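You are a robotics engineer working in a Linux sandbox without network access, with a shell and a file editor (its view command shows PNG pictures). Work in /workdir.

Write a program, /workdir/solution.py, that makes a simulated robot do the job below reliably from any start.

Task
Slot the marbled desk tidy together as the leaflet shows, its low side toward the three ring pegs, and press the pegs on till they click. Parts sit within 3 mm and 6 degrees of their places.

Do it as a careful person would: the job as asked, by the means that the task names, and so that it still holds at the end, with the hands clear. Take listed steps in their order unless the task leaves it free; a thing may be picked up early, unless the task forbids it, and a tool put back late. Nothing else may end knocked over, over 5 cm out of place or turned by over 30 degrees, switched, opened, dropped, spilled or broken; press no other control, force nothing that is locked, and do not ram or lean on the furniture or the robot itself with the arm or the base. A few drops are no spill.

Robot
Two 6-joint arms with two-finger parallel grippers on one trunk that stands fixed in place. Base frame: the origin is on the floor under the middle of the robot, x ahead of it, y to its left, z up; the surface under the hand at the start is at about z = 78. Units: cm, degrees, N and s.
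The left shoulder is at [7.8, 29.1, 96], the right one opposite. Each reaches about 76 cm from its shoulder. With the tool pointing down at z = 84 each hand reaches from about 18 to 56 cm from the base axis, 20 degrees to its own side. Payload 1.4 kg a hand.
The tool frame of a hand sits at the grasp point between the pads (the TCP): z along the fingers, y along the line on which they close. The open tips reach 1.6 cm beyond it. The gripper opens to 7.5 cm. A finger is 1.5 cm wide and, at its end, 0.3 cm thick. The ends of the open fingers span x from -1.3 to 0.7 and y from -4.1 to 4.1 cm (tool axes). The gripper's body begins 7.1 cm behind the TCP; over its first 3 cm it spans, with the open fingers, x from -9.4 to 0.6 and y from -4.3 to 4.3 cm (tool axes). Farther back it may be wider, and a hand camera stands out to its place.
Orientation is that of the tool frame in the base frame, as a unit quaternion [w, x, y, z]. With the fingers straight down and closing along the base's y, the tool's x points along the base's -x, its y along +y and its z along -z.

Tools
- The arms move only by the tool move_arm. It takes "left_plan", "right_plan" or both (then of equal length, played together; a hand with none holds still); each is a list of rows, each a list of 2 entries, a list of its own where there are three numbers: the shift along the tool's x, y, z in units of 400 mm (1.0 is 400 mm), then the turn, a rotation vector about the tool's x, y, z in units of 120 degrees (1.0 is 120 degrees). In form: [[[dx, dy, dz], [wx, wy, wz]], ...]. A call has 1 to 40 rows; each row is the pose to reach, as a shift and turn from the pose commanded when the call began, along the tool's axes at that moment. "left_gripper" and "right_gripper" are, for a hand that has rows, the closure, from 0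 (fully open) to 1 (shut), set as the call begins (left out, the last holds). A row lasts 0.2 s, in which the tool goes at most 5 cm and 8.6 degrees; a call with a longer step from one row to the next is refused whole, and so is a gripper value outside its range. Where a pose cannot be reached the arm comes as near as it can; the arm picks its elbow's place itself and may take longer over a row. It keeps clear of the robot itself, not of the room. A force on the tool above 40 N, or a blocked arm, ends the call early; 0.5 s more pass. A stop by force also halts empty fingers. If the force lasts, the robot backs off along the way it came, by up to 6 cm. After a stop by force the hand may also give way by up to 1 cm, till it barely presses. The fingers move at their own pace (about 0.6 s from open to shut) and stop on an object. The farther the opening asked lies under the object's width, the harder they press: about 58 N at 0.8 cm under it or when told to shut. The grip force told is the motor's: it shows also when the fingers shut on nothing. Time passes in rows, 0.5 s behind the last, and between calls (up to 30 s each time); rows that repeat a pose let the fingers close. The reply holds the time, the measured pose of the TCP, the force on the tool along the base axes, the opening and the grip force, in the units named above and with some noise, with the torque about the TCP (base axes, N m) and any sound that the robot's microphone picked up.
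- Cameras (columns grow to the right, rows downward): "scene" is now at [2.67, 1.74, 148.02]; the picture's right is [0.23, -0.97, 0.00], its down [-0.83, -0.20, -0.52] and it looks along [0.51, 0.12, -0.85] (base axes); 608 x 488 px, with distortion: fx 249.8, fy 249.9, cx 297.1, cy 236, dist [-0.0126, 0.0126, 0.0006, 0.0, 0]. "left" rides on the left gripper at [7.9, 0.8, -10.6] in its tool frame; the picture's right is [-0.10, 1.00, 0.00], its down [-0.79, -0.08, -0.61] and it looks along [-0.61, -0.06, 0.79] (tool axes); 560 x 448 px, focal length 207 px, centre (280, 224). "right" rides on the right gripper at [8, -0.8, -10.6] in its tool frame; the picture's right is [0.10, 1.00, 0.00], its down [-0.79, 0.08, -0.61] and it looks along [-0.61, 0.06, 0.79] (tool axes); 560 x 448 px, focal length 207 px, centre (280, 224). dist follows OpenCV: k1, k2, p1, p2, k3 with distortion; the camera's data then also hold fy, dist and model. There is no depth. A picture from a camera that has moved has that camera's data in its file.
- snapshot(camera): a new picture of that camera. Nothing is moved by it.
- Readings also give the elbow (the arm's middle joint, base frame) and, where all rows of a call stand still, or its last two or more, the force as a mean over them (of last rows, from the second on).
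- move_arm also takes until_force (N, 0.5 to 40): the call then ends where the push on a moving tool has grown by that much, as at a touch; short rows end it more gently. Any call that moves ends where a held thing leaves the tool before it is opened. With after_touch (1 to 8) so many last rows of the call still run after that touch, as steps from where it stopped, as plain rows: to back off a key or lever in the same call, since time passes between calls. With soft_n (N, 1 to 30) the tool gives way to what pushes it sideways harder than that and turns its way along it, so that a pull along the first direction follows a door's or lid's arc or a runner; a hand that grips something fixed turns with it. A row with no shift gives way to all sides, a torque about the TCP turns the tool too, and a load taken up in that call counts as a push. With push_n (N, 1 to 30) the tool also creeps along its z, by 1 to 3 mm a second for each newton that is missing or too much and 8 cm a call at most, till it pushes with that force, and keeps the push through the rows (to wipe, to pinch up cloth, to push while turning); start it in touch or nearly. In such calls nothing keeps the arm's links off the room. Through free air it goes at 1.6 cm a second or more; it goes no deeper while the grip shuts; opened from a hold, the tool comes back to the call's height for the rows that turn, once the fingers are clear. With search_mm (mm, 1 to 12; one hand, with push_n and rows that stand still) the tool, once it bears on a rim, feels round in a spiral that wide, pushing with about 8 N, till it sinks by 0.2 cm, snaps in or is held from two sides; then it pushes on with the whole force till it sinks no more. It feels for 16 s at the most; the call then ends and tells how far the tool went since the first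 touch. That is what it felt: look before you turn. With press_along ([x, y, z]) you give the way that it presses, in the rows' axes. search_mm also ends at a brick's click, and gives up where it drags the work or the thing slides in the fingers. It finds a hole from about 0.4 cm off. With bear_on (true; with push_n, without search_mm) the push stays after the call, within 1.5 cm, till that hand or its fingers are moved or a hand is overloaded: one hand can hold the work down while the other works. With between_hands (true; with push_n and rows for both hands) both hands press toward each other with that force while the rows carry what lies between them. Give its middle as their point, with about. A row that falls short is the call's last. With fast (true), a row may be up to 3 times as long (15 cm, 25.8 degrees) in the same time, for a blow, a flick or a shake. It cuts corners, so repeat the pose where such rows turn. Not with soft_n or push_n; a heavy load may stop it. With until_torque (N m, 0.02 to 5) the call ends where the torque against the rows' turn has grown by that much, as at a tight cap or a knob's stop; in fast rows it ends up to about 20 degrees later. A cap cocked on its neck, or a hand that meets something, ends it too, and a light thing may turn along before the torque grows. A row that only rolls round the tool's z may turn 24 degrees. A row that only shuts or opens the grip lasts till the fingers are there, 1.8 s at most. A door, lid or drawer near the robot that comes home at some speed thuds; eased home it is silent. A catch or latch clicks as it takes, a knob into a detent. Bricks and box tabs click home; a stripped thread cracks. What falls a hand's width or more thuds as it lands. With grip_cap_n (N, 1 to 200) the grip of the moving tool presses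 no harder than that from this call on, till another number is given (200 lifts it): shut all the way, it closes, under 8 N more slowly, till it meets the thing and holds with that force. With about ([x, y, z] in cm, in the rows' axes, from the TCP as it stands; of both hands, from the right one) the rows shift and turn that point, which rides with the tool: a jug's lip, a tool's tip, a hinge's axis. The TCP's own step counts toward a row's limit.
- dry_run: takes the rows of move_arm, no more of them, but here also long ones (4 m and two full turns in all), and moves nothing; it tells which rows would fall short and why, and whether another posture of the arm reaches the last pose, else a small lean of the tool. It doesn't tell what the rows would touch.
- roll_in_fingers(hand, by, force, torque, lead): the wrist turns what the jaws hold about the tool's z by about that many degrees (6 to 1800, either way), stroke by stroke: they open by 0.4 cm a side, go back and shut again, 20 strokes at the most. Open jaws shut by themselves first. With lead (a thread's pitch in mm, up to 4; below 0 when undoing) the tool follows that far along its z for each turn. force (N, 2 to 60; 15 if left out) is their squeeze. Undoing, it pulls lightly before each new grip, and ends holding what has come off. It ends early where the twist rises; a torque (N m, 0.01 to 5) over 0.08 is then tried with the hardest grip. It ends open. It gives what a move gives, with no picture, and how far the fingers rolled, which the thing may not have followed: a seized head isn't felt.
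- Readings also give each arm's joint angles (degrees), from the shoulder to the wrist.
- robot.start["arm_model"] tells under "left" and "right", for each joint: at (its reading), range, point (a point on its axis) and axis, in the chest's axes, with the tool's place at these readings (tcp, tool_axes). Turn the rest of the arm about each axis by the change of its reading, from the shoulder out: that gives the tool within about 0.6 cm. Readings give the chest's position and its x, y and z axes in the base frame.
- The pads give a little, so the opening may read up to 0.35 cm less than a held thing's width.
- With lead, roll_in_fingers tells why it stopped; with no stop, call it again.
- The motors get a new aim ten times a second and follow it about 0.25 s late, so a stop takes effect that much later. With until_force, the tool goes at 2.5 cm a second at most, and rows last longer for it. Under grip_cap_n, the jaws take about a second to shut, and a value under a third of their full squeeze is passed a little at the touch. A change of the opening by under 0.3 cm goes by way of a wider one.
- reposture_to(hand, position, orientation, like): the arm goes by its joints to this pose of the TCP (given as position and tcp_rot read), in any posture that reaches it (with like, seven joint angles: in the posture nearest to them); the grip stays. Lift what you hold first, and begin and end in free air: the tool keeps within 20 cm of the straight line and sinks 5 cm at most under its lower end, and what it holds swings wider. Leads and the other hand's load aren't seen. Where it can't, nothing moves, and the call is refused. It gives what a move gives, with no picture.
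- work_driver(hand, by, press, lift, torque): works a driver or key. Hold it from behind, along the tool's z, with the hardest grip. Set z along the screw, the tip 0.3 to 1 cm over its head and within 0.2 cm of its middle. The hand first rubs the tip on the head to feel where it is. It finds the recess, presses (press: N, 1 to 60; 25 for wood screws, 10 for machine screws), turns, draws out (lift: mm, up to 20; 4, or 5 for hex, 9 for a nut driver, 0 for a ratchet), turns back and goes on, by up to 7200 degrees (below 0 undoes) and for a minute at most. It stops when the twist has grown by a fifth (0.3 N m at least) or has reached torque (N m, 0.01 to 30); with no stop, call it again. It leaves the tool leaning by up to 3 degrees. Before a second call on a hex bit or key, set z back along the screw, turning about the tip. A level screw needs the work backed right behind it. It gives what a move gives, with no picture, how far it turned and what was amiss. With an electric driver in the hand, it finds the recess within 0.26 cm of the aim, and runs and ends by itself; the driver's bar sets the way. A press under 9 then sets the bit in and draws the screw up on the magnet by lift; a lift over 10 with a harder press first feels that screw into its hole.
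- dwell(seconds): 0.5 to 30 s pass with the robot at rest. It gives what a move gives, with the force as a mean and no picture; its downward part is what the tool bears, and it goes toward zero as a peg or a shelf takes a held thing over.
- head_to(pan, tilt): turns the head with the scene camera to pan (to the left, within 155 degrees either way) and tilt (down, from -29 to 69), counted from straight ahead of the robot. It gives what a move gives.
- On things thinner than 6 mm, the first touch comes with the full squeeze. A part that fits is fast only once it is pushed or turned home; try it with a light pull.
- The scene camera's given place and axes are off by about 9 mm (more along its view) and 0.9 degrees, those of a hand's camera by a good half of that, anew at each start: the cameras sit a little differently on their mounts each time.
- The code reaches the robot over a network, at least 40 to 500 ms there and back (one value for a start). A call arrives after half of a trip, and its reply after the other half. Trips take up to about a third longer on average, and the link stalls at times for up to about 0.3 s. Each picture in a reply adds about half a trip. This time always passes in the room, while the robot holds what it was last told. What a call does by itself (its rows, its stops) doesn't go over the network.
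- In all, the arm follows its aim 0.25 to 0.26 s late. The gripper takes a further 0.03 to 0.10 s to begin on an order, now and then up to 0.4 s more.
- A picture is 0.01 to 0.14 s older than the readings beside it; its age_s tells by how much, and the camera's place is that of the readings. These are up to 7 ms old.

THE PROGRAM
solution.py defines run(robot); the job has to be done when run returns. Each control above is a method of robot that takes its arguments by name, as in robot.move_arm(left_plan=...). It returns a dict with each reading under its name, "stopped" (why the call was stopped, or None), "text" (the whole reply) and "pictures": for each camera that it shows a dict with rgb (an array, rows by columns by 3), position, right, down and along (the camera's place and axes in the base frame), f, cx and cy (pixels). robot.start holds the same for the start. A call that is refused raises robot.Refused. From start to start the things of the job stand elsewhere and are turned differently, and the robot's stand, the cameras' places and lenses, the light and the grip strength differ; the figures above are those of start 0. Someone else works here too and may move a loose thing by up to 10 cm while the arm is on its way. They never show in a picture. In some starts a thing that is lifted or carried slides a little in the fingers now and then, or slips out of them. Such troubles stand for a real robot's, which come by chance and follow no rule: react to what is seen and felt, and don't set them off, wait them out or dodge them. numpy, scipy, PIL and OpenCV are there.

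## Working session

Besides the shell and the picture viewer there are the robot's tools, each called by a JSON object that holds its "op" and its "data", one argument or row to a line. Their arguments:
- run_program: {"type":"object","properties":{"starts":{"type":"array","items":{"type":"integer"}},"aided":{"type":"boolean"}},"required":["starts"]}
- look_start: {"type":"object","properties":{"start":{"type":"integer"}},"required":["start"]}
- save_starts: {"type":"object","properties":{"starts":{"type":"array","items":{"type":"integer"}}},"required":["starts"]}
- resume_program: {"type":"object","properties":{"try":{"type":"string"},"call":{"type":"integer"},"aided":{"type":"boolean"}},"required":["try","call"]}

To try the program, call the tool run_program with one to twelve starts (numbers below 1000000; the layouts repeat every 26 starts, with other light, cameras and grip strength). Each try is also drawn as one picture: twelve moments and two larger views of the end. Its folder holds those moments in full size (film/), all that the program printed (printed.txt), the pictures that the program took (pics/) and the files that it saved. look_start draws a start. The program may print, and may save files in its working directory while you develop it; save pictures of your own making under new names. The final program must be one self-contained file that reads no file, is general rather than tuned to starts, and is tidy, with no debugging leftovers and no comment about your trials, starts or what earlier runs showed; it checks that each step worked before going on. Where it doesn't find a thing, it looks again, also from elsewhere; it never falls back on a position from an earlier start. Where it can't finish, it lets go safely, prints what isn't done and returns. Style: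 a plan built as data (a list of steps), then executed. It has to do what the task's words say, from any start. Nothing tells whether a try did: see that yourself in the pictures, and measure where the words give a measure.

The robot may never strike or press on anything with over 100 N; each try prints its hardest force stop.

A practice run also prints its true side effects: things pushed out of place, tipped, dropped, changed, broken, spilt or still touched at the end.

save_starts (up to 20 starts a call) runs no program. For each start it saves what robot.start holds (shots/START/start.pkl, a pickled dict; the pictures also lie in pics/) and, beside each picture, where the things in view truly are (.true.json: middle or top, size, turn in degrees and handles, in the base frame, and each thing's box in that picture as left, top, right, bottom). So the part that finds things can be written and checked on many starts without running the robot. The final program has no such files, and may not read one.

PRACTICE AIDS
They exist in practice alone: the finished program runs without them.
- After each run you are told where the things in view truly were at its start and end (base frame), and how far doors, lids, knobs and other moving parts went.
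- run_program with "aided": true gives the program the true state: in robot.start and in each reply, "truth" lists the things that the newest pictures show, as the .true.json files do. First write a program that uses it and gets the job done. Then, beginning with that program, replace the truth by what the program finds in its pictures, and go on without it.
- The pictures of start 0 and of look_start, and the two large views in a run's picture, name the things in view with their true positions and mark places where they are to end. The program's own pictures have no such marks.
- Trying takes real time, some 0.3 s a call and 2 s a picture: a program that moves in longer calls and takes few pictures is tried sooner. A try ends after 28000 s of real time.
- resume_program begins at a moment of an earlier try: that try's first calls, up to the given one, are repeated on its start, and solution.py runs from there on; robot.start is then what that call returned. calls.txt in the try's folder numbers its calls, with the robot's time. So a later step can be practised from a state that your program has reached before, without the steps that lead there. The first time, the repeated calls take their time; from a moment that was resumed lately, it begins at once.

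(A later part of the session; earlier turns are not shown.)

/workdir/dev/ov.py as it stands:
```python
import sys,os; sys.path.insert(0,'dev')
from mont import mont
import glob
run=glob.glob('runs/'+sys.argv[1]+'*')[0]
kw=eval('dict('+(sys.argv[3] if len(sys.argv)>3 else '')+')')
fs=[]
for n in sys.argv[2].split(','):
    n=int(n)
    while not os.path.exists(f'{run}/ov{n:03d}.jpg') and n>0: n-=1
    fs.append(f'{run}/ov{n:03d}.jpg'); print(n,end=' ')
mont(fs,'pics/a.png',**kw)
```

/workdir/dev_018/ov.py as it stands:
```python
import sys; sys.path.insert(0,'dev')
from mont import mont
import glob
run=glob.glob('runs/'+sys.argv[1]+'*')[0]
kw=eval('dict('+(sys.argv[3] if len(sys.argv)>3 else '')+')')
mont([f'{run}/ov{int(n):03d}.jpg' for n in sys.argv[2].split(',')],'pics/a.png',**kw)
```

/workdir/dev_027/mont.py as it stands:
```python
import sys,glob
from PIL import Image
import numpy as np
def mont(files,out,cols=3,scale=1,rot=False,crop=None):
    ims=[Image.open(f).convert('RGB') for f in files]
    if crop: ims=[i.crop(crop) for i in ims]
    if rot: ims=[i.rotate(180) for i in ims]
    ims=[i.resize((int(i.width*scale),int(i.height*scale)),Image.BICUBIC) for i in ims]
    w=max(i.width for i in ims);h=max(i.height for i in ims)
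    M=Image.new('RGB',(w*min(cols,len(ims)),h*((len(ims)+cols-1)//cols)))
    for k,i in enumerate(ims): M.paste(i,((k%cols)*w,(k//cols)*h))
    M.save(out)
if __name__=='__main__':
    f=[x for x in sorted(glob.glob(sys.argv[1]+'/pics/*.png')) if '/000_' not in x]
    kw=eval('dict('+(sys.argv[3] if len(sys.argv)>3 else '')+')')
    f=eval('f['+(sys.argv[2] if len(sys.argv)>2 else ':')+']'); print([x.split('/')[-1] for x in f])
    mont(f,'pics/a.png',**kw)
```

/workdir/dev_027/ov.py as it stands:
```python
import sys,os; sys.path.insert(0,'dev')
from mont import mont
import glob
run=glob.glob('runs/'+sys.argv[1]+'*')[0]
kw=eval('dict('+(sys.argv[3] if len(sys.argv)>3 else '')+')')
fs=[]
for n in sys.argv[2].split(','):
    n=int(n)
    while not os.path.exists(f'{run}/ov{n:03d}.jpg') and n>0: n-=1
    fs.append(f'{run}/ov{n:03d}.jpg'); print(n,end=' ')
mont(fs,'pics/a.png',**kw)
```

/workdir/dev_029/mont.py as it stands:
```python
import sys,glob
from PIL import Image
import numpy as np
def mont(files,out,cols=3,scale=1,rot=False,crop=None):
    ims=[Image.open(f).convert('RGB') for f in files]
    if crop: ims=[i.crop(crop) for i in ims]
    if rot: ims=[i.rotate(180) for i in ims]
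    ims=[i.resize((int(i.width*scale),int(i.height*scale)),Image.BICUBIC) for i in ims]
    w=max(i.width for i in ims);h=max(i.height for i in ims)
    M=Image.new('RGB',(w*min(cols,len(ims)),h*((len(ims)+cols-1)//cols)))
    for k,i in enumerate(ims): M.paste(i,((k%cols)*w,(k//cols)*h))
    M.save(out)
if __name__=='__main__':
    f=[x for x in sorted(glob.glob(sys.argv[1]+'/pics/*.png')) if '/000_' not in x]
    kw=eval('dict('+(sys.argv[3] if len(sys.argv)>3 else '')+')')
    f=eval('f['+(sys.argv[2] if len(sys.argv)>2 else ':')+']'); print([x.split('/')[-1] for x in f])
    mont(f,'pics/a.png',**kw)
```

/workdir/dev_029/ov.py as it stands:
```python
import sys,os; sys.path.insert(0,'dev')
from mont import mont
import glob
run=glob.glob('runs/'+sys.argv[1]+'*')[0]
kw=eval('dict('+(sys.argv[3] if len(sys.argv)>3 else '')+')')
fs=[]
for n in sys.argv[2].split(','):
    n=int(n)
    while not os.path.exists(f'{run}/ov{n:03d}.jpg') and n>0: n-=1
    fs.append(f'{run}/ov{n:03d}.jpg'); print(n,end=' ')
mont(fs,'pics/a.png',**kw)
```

```bash
cd /workdir && awk '$1>=511 && $1<=585' runs/031_start138/log.txt | grep -v " dry \|patches" | cut -c1-150; python3 dev/ov.py 031_start138 521,530,536,542,551,567,572,601 'cols=4,scale=0.62,crop=(200,100,920,660)'
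```

```text
511  704 see right rack 0.88 81 [0.11 0.15 0.01 0.05 0.01 0.13]
511  704 examine [0.88 0.66 0.64 0.61 0.64 0.44 0.48 0.67 0.7  0.63 0.61 0.5  0.52]
511  704 choose right orange peg [('0.87', 26)] [34.52 -6.91 78.9 ] 0.0
516  714 see left rack 0.92 106 [-0.08 -0.12  0.06  0.02 -0.05 -0.15]
516  714 see left orange peg 0.73 22 [ 0.05  0.09 -0.03 -0.02 -0.03  1.48]
518  716 see left rack 0.80 108 [ 0.15 -0.02  0.   -0.   -0.05  0.17]
518  716 see left orange peg 0.92 33 [ 0.05  0.03 -0.02 -0.02  0.02  2.43]
520  717 see left rack 0.79 93 [-0.17 -0.14 -0.01  0.07  0.07 -0.1 ]
520  717 see left orange peg 0.89 34 [ 0.01 -0.03 -0.01 -0.02  0.01 -2.6 ]
522  718 see left rack 0.61 65 [ 0.18 -0.53 -0.05  0.    0.01 -0.05]
522  718 see left orange peg 0.45 18 [ 0.1   0.1   0.04  0.02  0.11 -6.61]
524  721 gripped 1.62 57.8 [-3.4  4.7 15.6]
528  727 see left base 0.73 303 [-0.07 -0.11 -0.05 -0.05 -0.02  0.19]
528  727 see left orange peg 0.36 9 [ 0.08 -0.    0.12  0.01  0.2  -0.  ]
528  727 see left orange peg 0.85 22 [ 0.61  0.   -0.29 -0.    6.72 -0.  ]
530  729 see left base 0.75 272 [ 0.02 -0.05 -0.1   0.05 -0.    0.06]
530  729 see left orange peg 0.92 24 [ 0.08 -0.    0.    0.   -2.33 -0.  ]
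532  730 see left base 0.67 220 [ 0.09  0.1   0.07  0.01  0.08 -0.04]
532  730 see left orange peg 0.96 25 [ 0.08 -0.01 -0.03  0.01 -1.04 -0.  ]
534  732 hover [ 0.08 -0.05  0.83 -0.18  0.   -0.01]
536  734 see left base 0.68 218 [ 0.08 -0.01 -0.14 -0.05  0.1  -0.06]
536  734 see left orange peg 0.92 24 [ 0.07 -0.01 -0.02  0.01 -0.9  -0.  ]
536  734 touch [ 0.33 -0.01  0.58 -0.32 -1.46  0.28] [-6.5  3.6 16.9]
538  736 see left base 0.69 216 [ 0.01  0.02  0.14  0.04  0.08 -0.29]
538  736 see left orange peg 0.96 25 [ 0.05 -0.01 -0.02  0.   -0.65  0.  ]
540  738 hover [-0.04  0.04  0.96  0.14  0.26 -0.14]
542  740 see left base 0.63 191 [-0.02  0.03 -0.07  0.03 -0.03  0.55]
542  740 see left orange peg 0.81 21 [ 0.03 -0.01 -0.01  0.01 -0.2  -0.  ]
542  740 touch [ 0.12 -0.07  0.14 -0.02 -0.15 -0.37] [-0.3  2.8  6.9]
543  743 pressed 10 [ 0.06 -0.02 -0.12 -0.06 -0.43 -0.35] [-3.   3.8 12.1]
544  745 pressed 18 [ 0.09 -0.09 -0.21 -0.38 -0.69 -0.17] [-7.5  6.7 20.2]
545  747 pressed 26 [ 0.06 -0.12 -0.41 -0.67 -0.68 -0.1 ] [-8.7  6.8 26.6]
547  748 see left base 0.59 173 [ 0.06 -0.17  0.2  -0.05  0.06  1.09]
547  748 see left orange peg 0.81 21 [ 0.01 -0.01 -0.02  0.02 -0.14  0.  ]
549  750 hover [ 0.22 -0.04  0.96 -0.08  0.28 -0.2 ]
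551  753 see left base 0.67 203 [-0.05 -0.08 -0.05  0.05  0.04  0.36]
551  753 see left orange peg 0.88 23 [ 0.02  0.    0.   -0.    0.15 -0.  ]
551  753 touch [ 0.2  -0.09  0.01 -0.27  0.77 -0.22] [-0.5 -0.1  0.4]
552  755 pressed 10 [ 0.22 -0.2  -0.26 -0.82  0.2   0.03] [-3.6  4.2 13.3]
553  758 pressed 18 [ 0.23 -0.21 -0.33 -0.86  0.22  0.18] [-8.2  5.7 18.7]
554  760 pressed 26 [ 0.25 -0.21 -0.4  -0.89  0.2   0.28] [-9.5  7.6 26.2]
556  761 see left base 0.61 184 [ 0.09  0.19  0.18 -0.21  0.1  -0.38]
556  761 see left orange peg 0.81 21 [ 0.01  0.   -0.01  0.01  0.01 -0.  ]
560  765 hover [ 0.07  0.06  0.83 -0.11  0.07 -0.05]
562  766 see left base 0.59 178 [-0.14 -0.14 -0.04 -0.07  0.02  0.51]
562  766 see left orange peg 0.88 23 [ 0.02  0.   -0.01  0.    0.06 -0.  ]
562  766 touch [ 0.21 -0.11  0.05 -0.24  0.68 -0.45] [ 0.8  0.1 -0.3]
563  769 pressed 10 [ 0.2  -0.2  -0.38 -0.44  0.25 -0.17] [-0.9  3.5 12.5]
564  771 pressed 18 [ 0.19 -0.19 -0.48 -0.52  0.08 -0.09] [-4.9  3.1 15.8]
565  774 pressed 26 [ 0.19 -0.2  -0.58 -0.69  0.11 -0.04] [-11.4   7.   24.8]
567  775 SURPRISE [-0.08  0.12  0.32 -0.12 -0.29  0.26]
567  775 see left base 0.45 136 [-0.08  0.14  0.37 -0.36  0.06 -0.02]
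567  775 see left orange peg 0.81 21 [ 0.01  0.01 -0.01 -0.    0.36 -0.  ]
570  778    REPLY None ['heard: pop']
572  781 SURPRISE [ 0.68 -1.21 -0.13 -0.16 -0.39 -0.33]
572  781 see left rack 0.95 99 [ 0.63 -1.18 -0.06 -0.01 -0.07 -0.51]
572  781 see left orange peg 0.74 20 [-0.01 -0.   -0.03  0.    0.32  0.  ]
574  784 see left rack 0.85 101 [ 0.36 -0.35  0.04 -0.12  0.08  0.22]
574  784 see left orange peg 0.71 17 [-0.01  0.    0.01  0.01  0.15 -0.  ]
581  794 see left rack 0.80 113 [-0.12 -0.28 -0.06  0.08 -0.01 -0.28]
581  794 examine [0.4  0.19 0.15 0.25 0.31 0.19 0.15 0.21 0.19 0.29 0.35 0.21 0.16]
585  800 see left rack 0.98 131 [ 0.19 -0.03 -0.07 -0.03 -0.04  0.12]
585  800 examine [0.85 0.51 0.35 0.42 0.52 0.42 0.51 0.52 0.42 0.49 0.53 0.45 0.55]
585  800 choose left orange peg [('0.90', 27)] [35.15 -7.25 78.9 ] 0.0
585  800 TROUBLE the orange peg does not click
520 530 536 542 551 567 572 601 
```

View /workdir/pics/a.png

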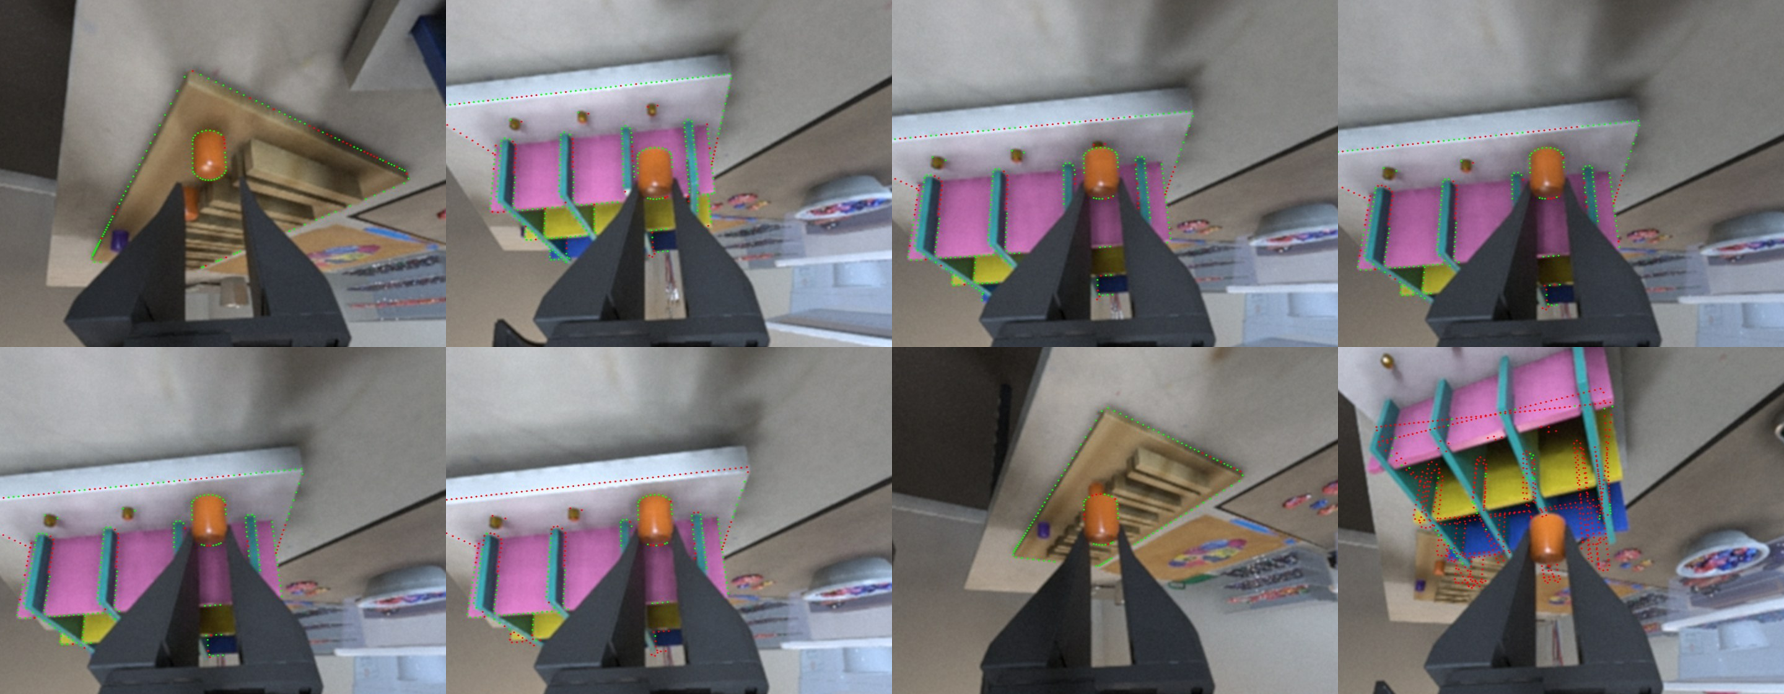

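```bash
cd /workdir; ls; wc -l dev/p*.py
```

```text
__pycache__
build.sh
dev
dev_018
dev_027
dev_029
log.txt
pics
runs
shots
solution.py
start0
tt.py
  106 dev/p1_geom.py
  178 dev/p2_shapes.py
  325 dev/p3_vision.py
  177 dev/p4_arm.py
  234 dev/p5_world.py
  174 dev/p6_hands.py
  410 dev/p7_panels.py
  342 dev/p8_pegs.py
   53 dev/p9_plan.py
 1999 total
```

```bash
cd /workdir; cat dev/p1_geom.py dev/p2_shapes.py
```

```text
"""Builds the marbled desk tidy: three long panels, four cross panels, three ring pegs.

The arms' readings are several degrees off, so every part is measured in the pictures of the
hand cameras, by fitting a model of its edges, and the hands are steered by what is measured.
Lengths are in cm, angles in degrees, and poses are 4 x 4 matrices.
"""
from contextlib import suppress
from itertools import chain, zip_longest

import cv2
import numpy as np
from scipy.spatial.transform import Rotation

# ---------------------------------------------------------------- poses

RAD = np.pi / 180


def turn(vector):
    return cv2.Rodrigues(np.asarray(vector, float) * RAD)[0]


def turn_of(matrix):
    return Rotation.from_matrix(matrix[:3, :3]).as_rotvec(degrees=True)


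def pose(position=(0, 0, 0), rotation=None):
    out = np.eye(4)
    out[:3, 3] = position
    if rotation is not None:
        out[:3, :3] = rotation
    return out


def shift(x=0.0, y=0.0, z=0.0):
    return pose((x, y, z))


def spin(x=0.0, y=0.0, z=0.0):
    return pose(rotation=turn((x, y, z)))


def step(six):
    return pose(six[:3], turn(six[3:]))


def six_of(frame):
    return np.r_[frame[:3, 3], turn_of(frame)]


def inv(frame):
    return pose(-frame[:3, :3].T @ frame[:3, 3], frame[:3, :3].T)


def apply(frame, points):
    return np.asarray(points, float) @ frame[:3, :3].T + frame[:3, 3]


def flat(x, y, z, yaw):
    return pose((x, y, z), turn((0, 0, yaw)))


def yaw_of(frame):
    return np.arctan2(frame[1, 0], frame[0, 0]) / RAD


def wrap(angle):
    return (angle + 180) % 360 - 180


def unit(vectors):
    return vectors / np.maximum(np.linalg.norm(vectors, axis=-1, keepdims=True), 1e-9)


def cross_matrix(v):
    return np.array([[0, -v[2], v[1]], [v[2], 0, -v[0]], [-v[1], v[0], 0]])


def adjoint(frame):
    """Carries a small step (shift, turn) given in this frame's axes into its parent's."""
    out = np.zeros((6, 6))
    out[:3, :3] = out[3:, 3:] = frame[:3, :3]
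    out[:3, 3:] = cross_matrix(frame[:3, 3]) @ frame[:3, :3] * RAD
    return out


def spread(*sigmas):
    return np.diag(np.square(np.array(sigmas, float)))


def grid(*axes):
    return np.stack(np.meshgrid(*axes, indexing="ij"), -1).reshape(-1, len(axes))


def span(limit, pitch):
    count = int(round(limit / pitch))
    return np.arange(-count, count + 1) * pitch


def steps(sixes):
    out = np.tile(np.eye(4), (len(sixes), 1, 1))
    out[:, :3, 3] = sixes[:, :3]
    out[:, :3, :3] = Rotation.from_rotvec(sixes[:, 3:], degrees=True).as_matrix()
    return out


# ---------------------------------------------------------------- the kit

THICK = 0.5                                   # of every panel
SLOT = 0.61                                   # width of slots and grooves
CHAMFER = 0.2
LONG_HALF, CROSS_HALF = 8.0, 5.4
LONG_SLOTS = (-6.6, -2.2, 2.2, 6.6)
LONG_SLOT_FLOOR, CROSS_SLOT_DEPTH = 3.1, 2.45
CROSS_SLOTS = (-4.2, 0.0, 4.2)
HEIGHT = {"blue": 8.7, "yellow": 7.2, "pink": 5.7, "teal": 6.5}     # at the panel's middle
CROSS_SLOPE = 1.5 / 4.2
BASE_HALF, BASE_HEIGHT = (9.0, 8.0), 1.5      # the base's frame lies on its top face
GROOVE_Y = {"blue": 5.4, "yellow": 1.2, "pink": -3.0}
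GROOVE_HALF, GROOVE_DEPTH = 8.04, 0.6
LEAN = 8.3                                    # of a long panel that has tipped over in its groove
STUD_X, STUD_Y, STUD_RADIUS, STUD_HEIGHT = (-4.4, 0.0, 4.4), -6.2, 0.3, 0.55
PEG_RADIUS, PEG_HEIGHT = 0.9, 2.2
BOARD_HALF, BOARD_HEIGHT = (9.5, 18.5), 0.9   # the rack's frame lies on its board
RACK_Y = tuple(15.8 - 4.4 * i for i in range(7))
RAIL_HALF, RAIL_HEIGHT, RAIL_GAP, RAIL_THICK = 5.0, 2.0, 0.7, 0.6


class Shape:
    """Edges to look for, and convex blocks that hide what lies behind them.

    An edge is (start, end, normal of one face, normal of the other, colour). With two equal
    normals it is a marking on a face, and they point away from the named colour.
    """

    def __init__(self, edges=(), blocks=(), rounds=()):
        self.edges, self.blocks, self.rounds = list(edges), list(blocks), list(rounds)

    def __add__(self, other):
        return Shape(self.edges + other.edges, self.blocks + other.blocks, self.rounds + other.rounds)


def block(x, y, z, slope=0.0):
    """Six half-spaces (n, d), n . p <= d; the top may rise along x."""
    return np.array([[-1, 0, 0, -x[0]], [1, 0, 0, x[1]], [0, -1, 0, -y[0]], [0, 1, 0, y[1]],
                     [0, 0, -1, -z[0]], [-slope, 0, 1, z[1]]], float)


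def prism_edges(outline, y, colour):
    """The edges of an anticlockwise outline in x and z that is drawn out between two y."""
    points = np.array([(x, 0, z) for x, z in outline], float)
    along = unit(np.roll(points, -1, 0) - points)
    normals = np.c_[along[:, 2], np.zeros(len(points)), -along[:, 0]]
    edges = []
    for i, point in enumerate(points):
        following = points[(i + 1) % len(points)]
        for level, face in zip(y, (-1, 1)):
            edges.append((point + (0, level, 0), following + (0, level, 0), normals[i], (0, face, 0), colour))
        if np.cross(along[i - 1], along[i])[1] < 0:
            edges.append((point + (0, y[0], 0), point + (0, y[1], 0), normals[i - 1], normals[i], colour))
    return edges


def box(x, y, z, colour=None):
    outline = [(x[0], z[0]), (x[1], z[0]), (x[1], z[1]), (x[0], z[1])]
    return Shape(prism_edges(outline, y, colour) if colour else [], [block(x, y, z)])


def slot_outline(x, mouth, floor):
    """One slot, passed from -x to +x if it opens downward, else from +x to -x."""
    way = np.sign(floor - mouth)
    half = [(SLOT / 2 + CHAMFER, mouth), (SLOT / 2, mouth + way * CHAMFER), (SLOT / 2, floor)]
    return [(x - way * dx, z) for dx, z in half] + [(x + way * dx, z) for dx, z in half[::-1]]


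def teeth(half, slots):
    ends = [-half] + [x + side * SLOT / 2 for x in slots for side in (-1, 1)] + [half]
    return list(zip(ends[::2], ends[1::2]))


def panel_shape(colour):
    """A panel's frame lies in the middle of its lower edge; a cross panel is high at +x."""
    y, top = (-THICK / 2, THICK / 2), HEIGHT[colour]
    if colour == "teal":
        half = CROSS_HALF
        outline = [(-half, 0)] + [p for x in CROSS_SLOTS for p in slot_outline(x, 0, CROSS_SLOT_DEPTH)]
        outline += [(half, 0), (half, top + half * CROSS_SLOPE), (-half, top - half * CROSS_SLOPE)]
        blocks = [block((-half, half), y, (CROSS_SLOT_DEPTH, top), CROSS_SLOPE)]
        blocks += [block(x, y, (0, CROSS_SLOT_DEPTH)) for x in teeth(half, CROSS_SLOTS)]
    else:
        half = LONG_HALF
        outline = [(-half, 0), (half, 0), (half, top)]
        outline += [p for x in LONG_SLOTS[::-1] for p in slot_outline(x, top, LONG_SLOT_FLOOR)] + [(-half, top)]
        blocks = [block((-half, half), y, (0, LONG_SLOT_FLOOR))]
        blocks += [block(x, y, (LONG_SLOT_FLOOR, top)) for x in teeth(half, LONG_SLOTS)]
    return Shape(prism_edges(outline, y, colour), blocks)


def marking(x, y, colour, inside):
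    """A rectangle on the plane z = 0 with the colour inside it or outside it."""
    corners = np.array([(x[0], y[0], 0), (x[1], y[0], 0), (x[1], y[1], 0), (x[0], y[1], 0)], float)
    outward = np.array([(0, -1, 0), (1, 0, 0), (0, 1, 0), (-1, 0, 0)], float) * (1 if inside else -1)
    return Shape([(corners[i], corners[(i + 1) % 4], outward[i], outward[i], colour) for i in range(4)])


def base_shape(free_grooves, free_studs):
    x, y = (-BASE_HALF[0], BASE_HALF[0]), (-BASE_HALF[1], BASE_HALF[1])
    shape = marking(x, y, "rim", True) + box(x, y, (-BASE_HEIGHT, -0.05))
    for colour in free_grooves:
        middle = GROOVE_Y[colour]
        shape += marking((-GROOVE_HALF, GROOVE_HALF), (middle - SLOT / 2, middle + SLOT / 2), "white", False)
    for stud in free_studs:
        shape += Shape(rounds=[((stud, STUD_Y, 0), ((STUD_RADIUS, 0), (STUD_RADIUS, STUD_HEIGHT - 0.2)), "brass")])
    return shape


def rack_shape():
    x, y = (-BOARD_HALF[0], BOARD_HALF[0]), (-BOARD_HALF[1], BOARD_HALF[1])
    shape = box(x, y, (-BOARD_HEIGHT, 0), "wood")
    for middle in RACK_Y:
        for near in (middle + RAIL_GAP / 2, middle - RAIL_GAP / 2 - RAIL_THICK):
            shape += box((-RAIL_HALF, RAIL_HALF), (near, near + RAIL_THICK), (0, RAIL_HEIGHT))
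    return shape


def peg_shape(colour):
    """A peg's frame lies in the middle of its foot."""
    profile = ((PEG_RADIUS - 0.06, 0), (PEG_RADIUS, 0.06), (PEG_RADIUS, PEG_HEIGHT - 0.25), (PEG_RADIUS - 0.25, PEG_HEIGHT))
    inner = PEG_RADIUS * 0.7
    return Shape(blocks=[block((-inner, inner), (-inner, inner), (0, PEG_HEIGHT - 0.2))],
                 rounds=[((0, 0, 0), profile, "red" if colour == "orange" else colour)])


# A finger in the tool's axes, y counted outward from its pad: its outer front edge and the pad's rear edge.
FINGER_FRONT = np.array([(0.75, 0.18, 1.07), (0.75, 0.40, -0.13), (0.75, 0.58, -1.23),
                         (0.75, 1.06, -2.43), (0.75, 1.66, -3.83), (0.75, 2.24, -5.23)])
FINGER_REAR = np.array([(-1.30, 0, 0.77), (-2.19, 0, -0.43), (-3.13, 0, -1.93), (-3.98, 0, -3.23)])
FINGER_END = np.array([(0.4, 0, 1.57), (-0.4, 0, 1.57)])
FINGER_ROOT = np.array([(0.75, 2.6, -6.2), (0.75, 2.6, -7.1), (-5.0, 0, -7.1)])
TIP = 1.6


def finger(points, opening, side):
    return (points + (0, opening / 2, 0)) * (1, side, 1)


def fingers_shape(opening):
    edges = []
    for side in (-1, 1):
        for line, normal in ((FINGER_FRONT, (0, side, 0)), (FINGER_REAR, (0, -side, 0)), (FINGER_END, (0, -side, 1))):
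            points = finger(line, opening, side)
            edges += [(a, b, normal, normal, "dark") for a, b in zip(points, points[1:])]
    return Shape(edges)


def gripper_shape(opening):
    """What a gripper and its wrist hide from another camera."""
    wide = opening / 2
    return (box((-2.2, 0.9), (-wide - 0.7, wide + 0.7), (-1, TIP + 0.1)) + box((-5, 0.9), (-wide - 2.3, wide + 2.3), (-7, -1))
            + box((-9.5, 2), (-5, 5), (-26, -7)) + box((2, 10.5), (-3, 3), (-14, -8.5)))


def filled(corners, pitch):
    """Points all over a four-cornered face."""
    a, b, c, d = np.array(corners, float)
    counts = [int(max(np.linalg.norm(p - q), np.linalg.norm(r - s)) / pitch) + 2 for p, q, r, s in ((a, b, d, c), (a, d, b, c))]
    u, v = grid(*(np.linspace(0, 1, count) for count in counts)).T[..., None]
    return (a * (1 - u) + b * u) * (1 - v) + (d * (1 - u) + c * u) * v


# A finger's cross-sections: z, x of its rear and front edge, and its thickness.
FINGER_CUTS = ((1.57, -0.4, 0.4, 0.2), (1.0, -1.15, 0.75, 0.3), (-0.3, -2.1, 0.75, 0.45), (-1.3, -2.8, 0.75, 0.6),
               (-3.3, -4.0, 0.75, 1.45), (-7.1, -5.0, 0.75, 2.6))
FINGER_POINTS = np.vstack([filled([(r, t * out, z), (f, t * out, z), (g, u * out, w), (s, u * out, w)], 0.4 - z / 8)
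                           for (z, r, f, t), (w, s, g, u) in zip(FINGER_CUTS, FINGER_CUTS[1:]) for out in (0, 1)])
BODY_POINTS = np.vstack([filled([(x, -wide, z), (x, wide, z), (u, wide, w), (u, -wide, w)], 1.0) for x, z, u, w, wide in (
    (-9.6, -6.9, 0.8, -6.9, 4.6), (-9.6, -6.9, -9.6, -12, 4.6), (0.8, -8.5, 6.2, -11.6, 1.5),
    (6.2, -11.6, 9.8, -9.1, 3.0), (9.8, -9.1, 11.3, -11.1, 3.0))])


def hand_points(opening):
    return np.vstack([finger(FINGER_POINTS, opening, -1), finger(FINGER_POINTS, opening, 1), BODY_POINTS])
```

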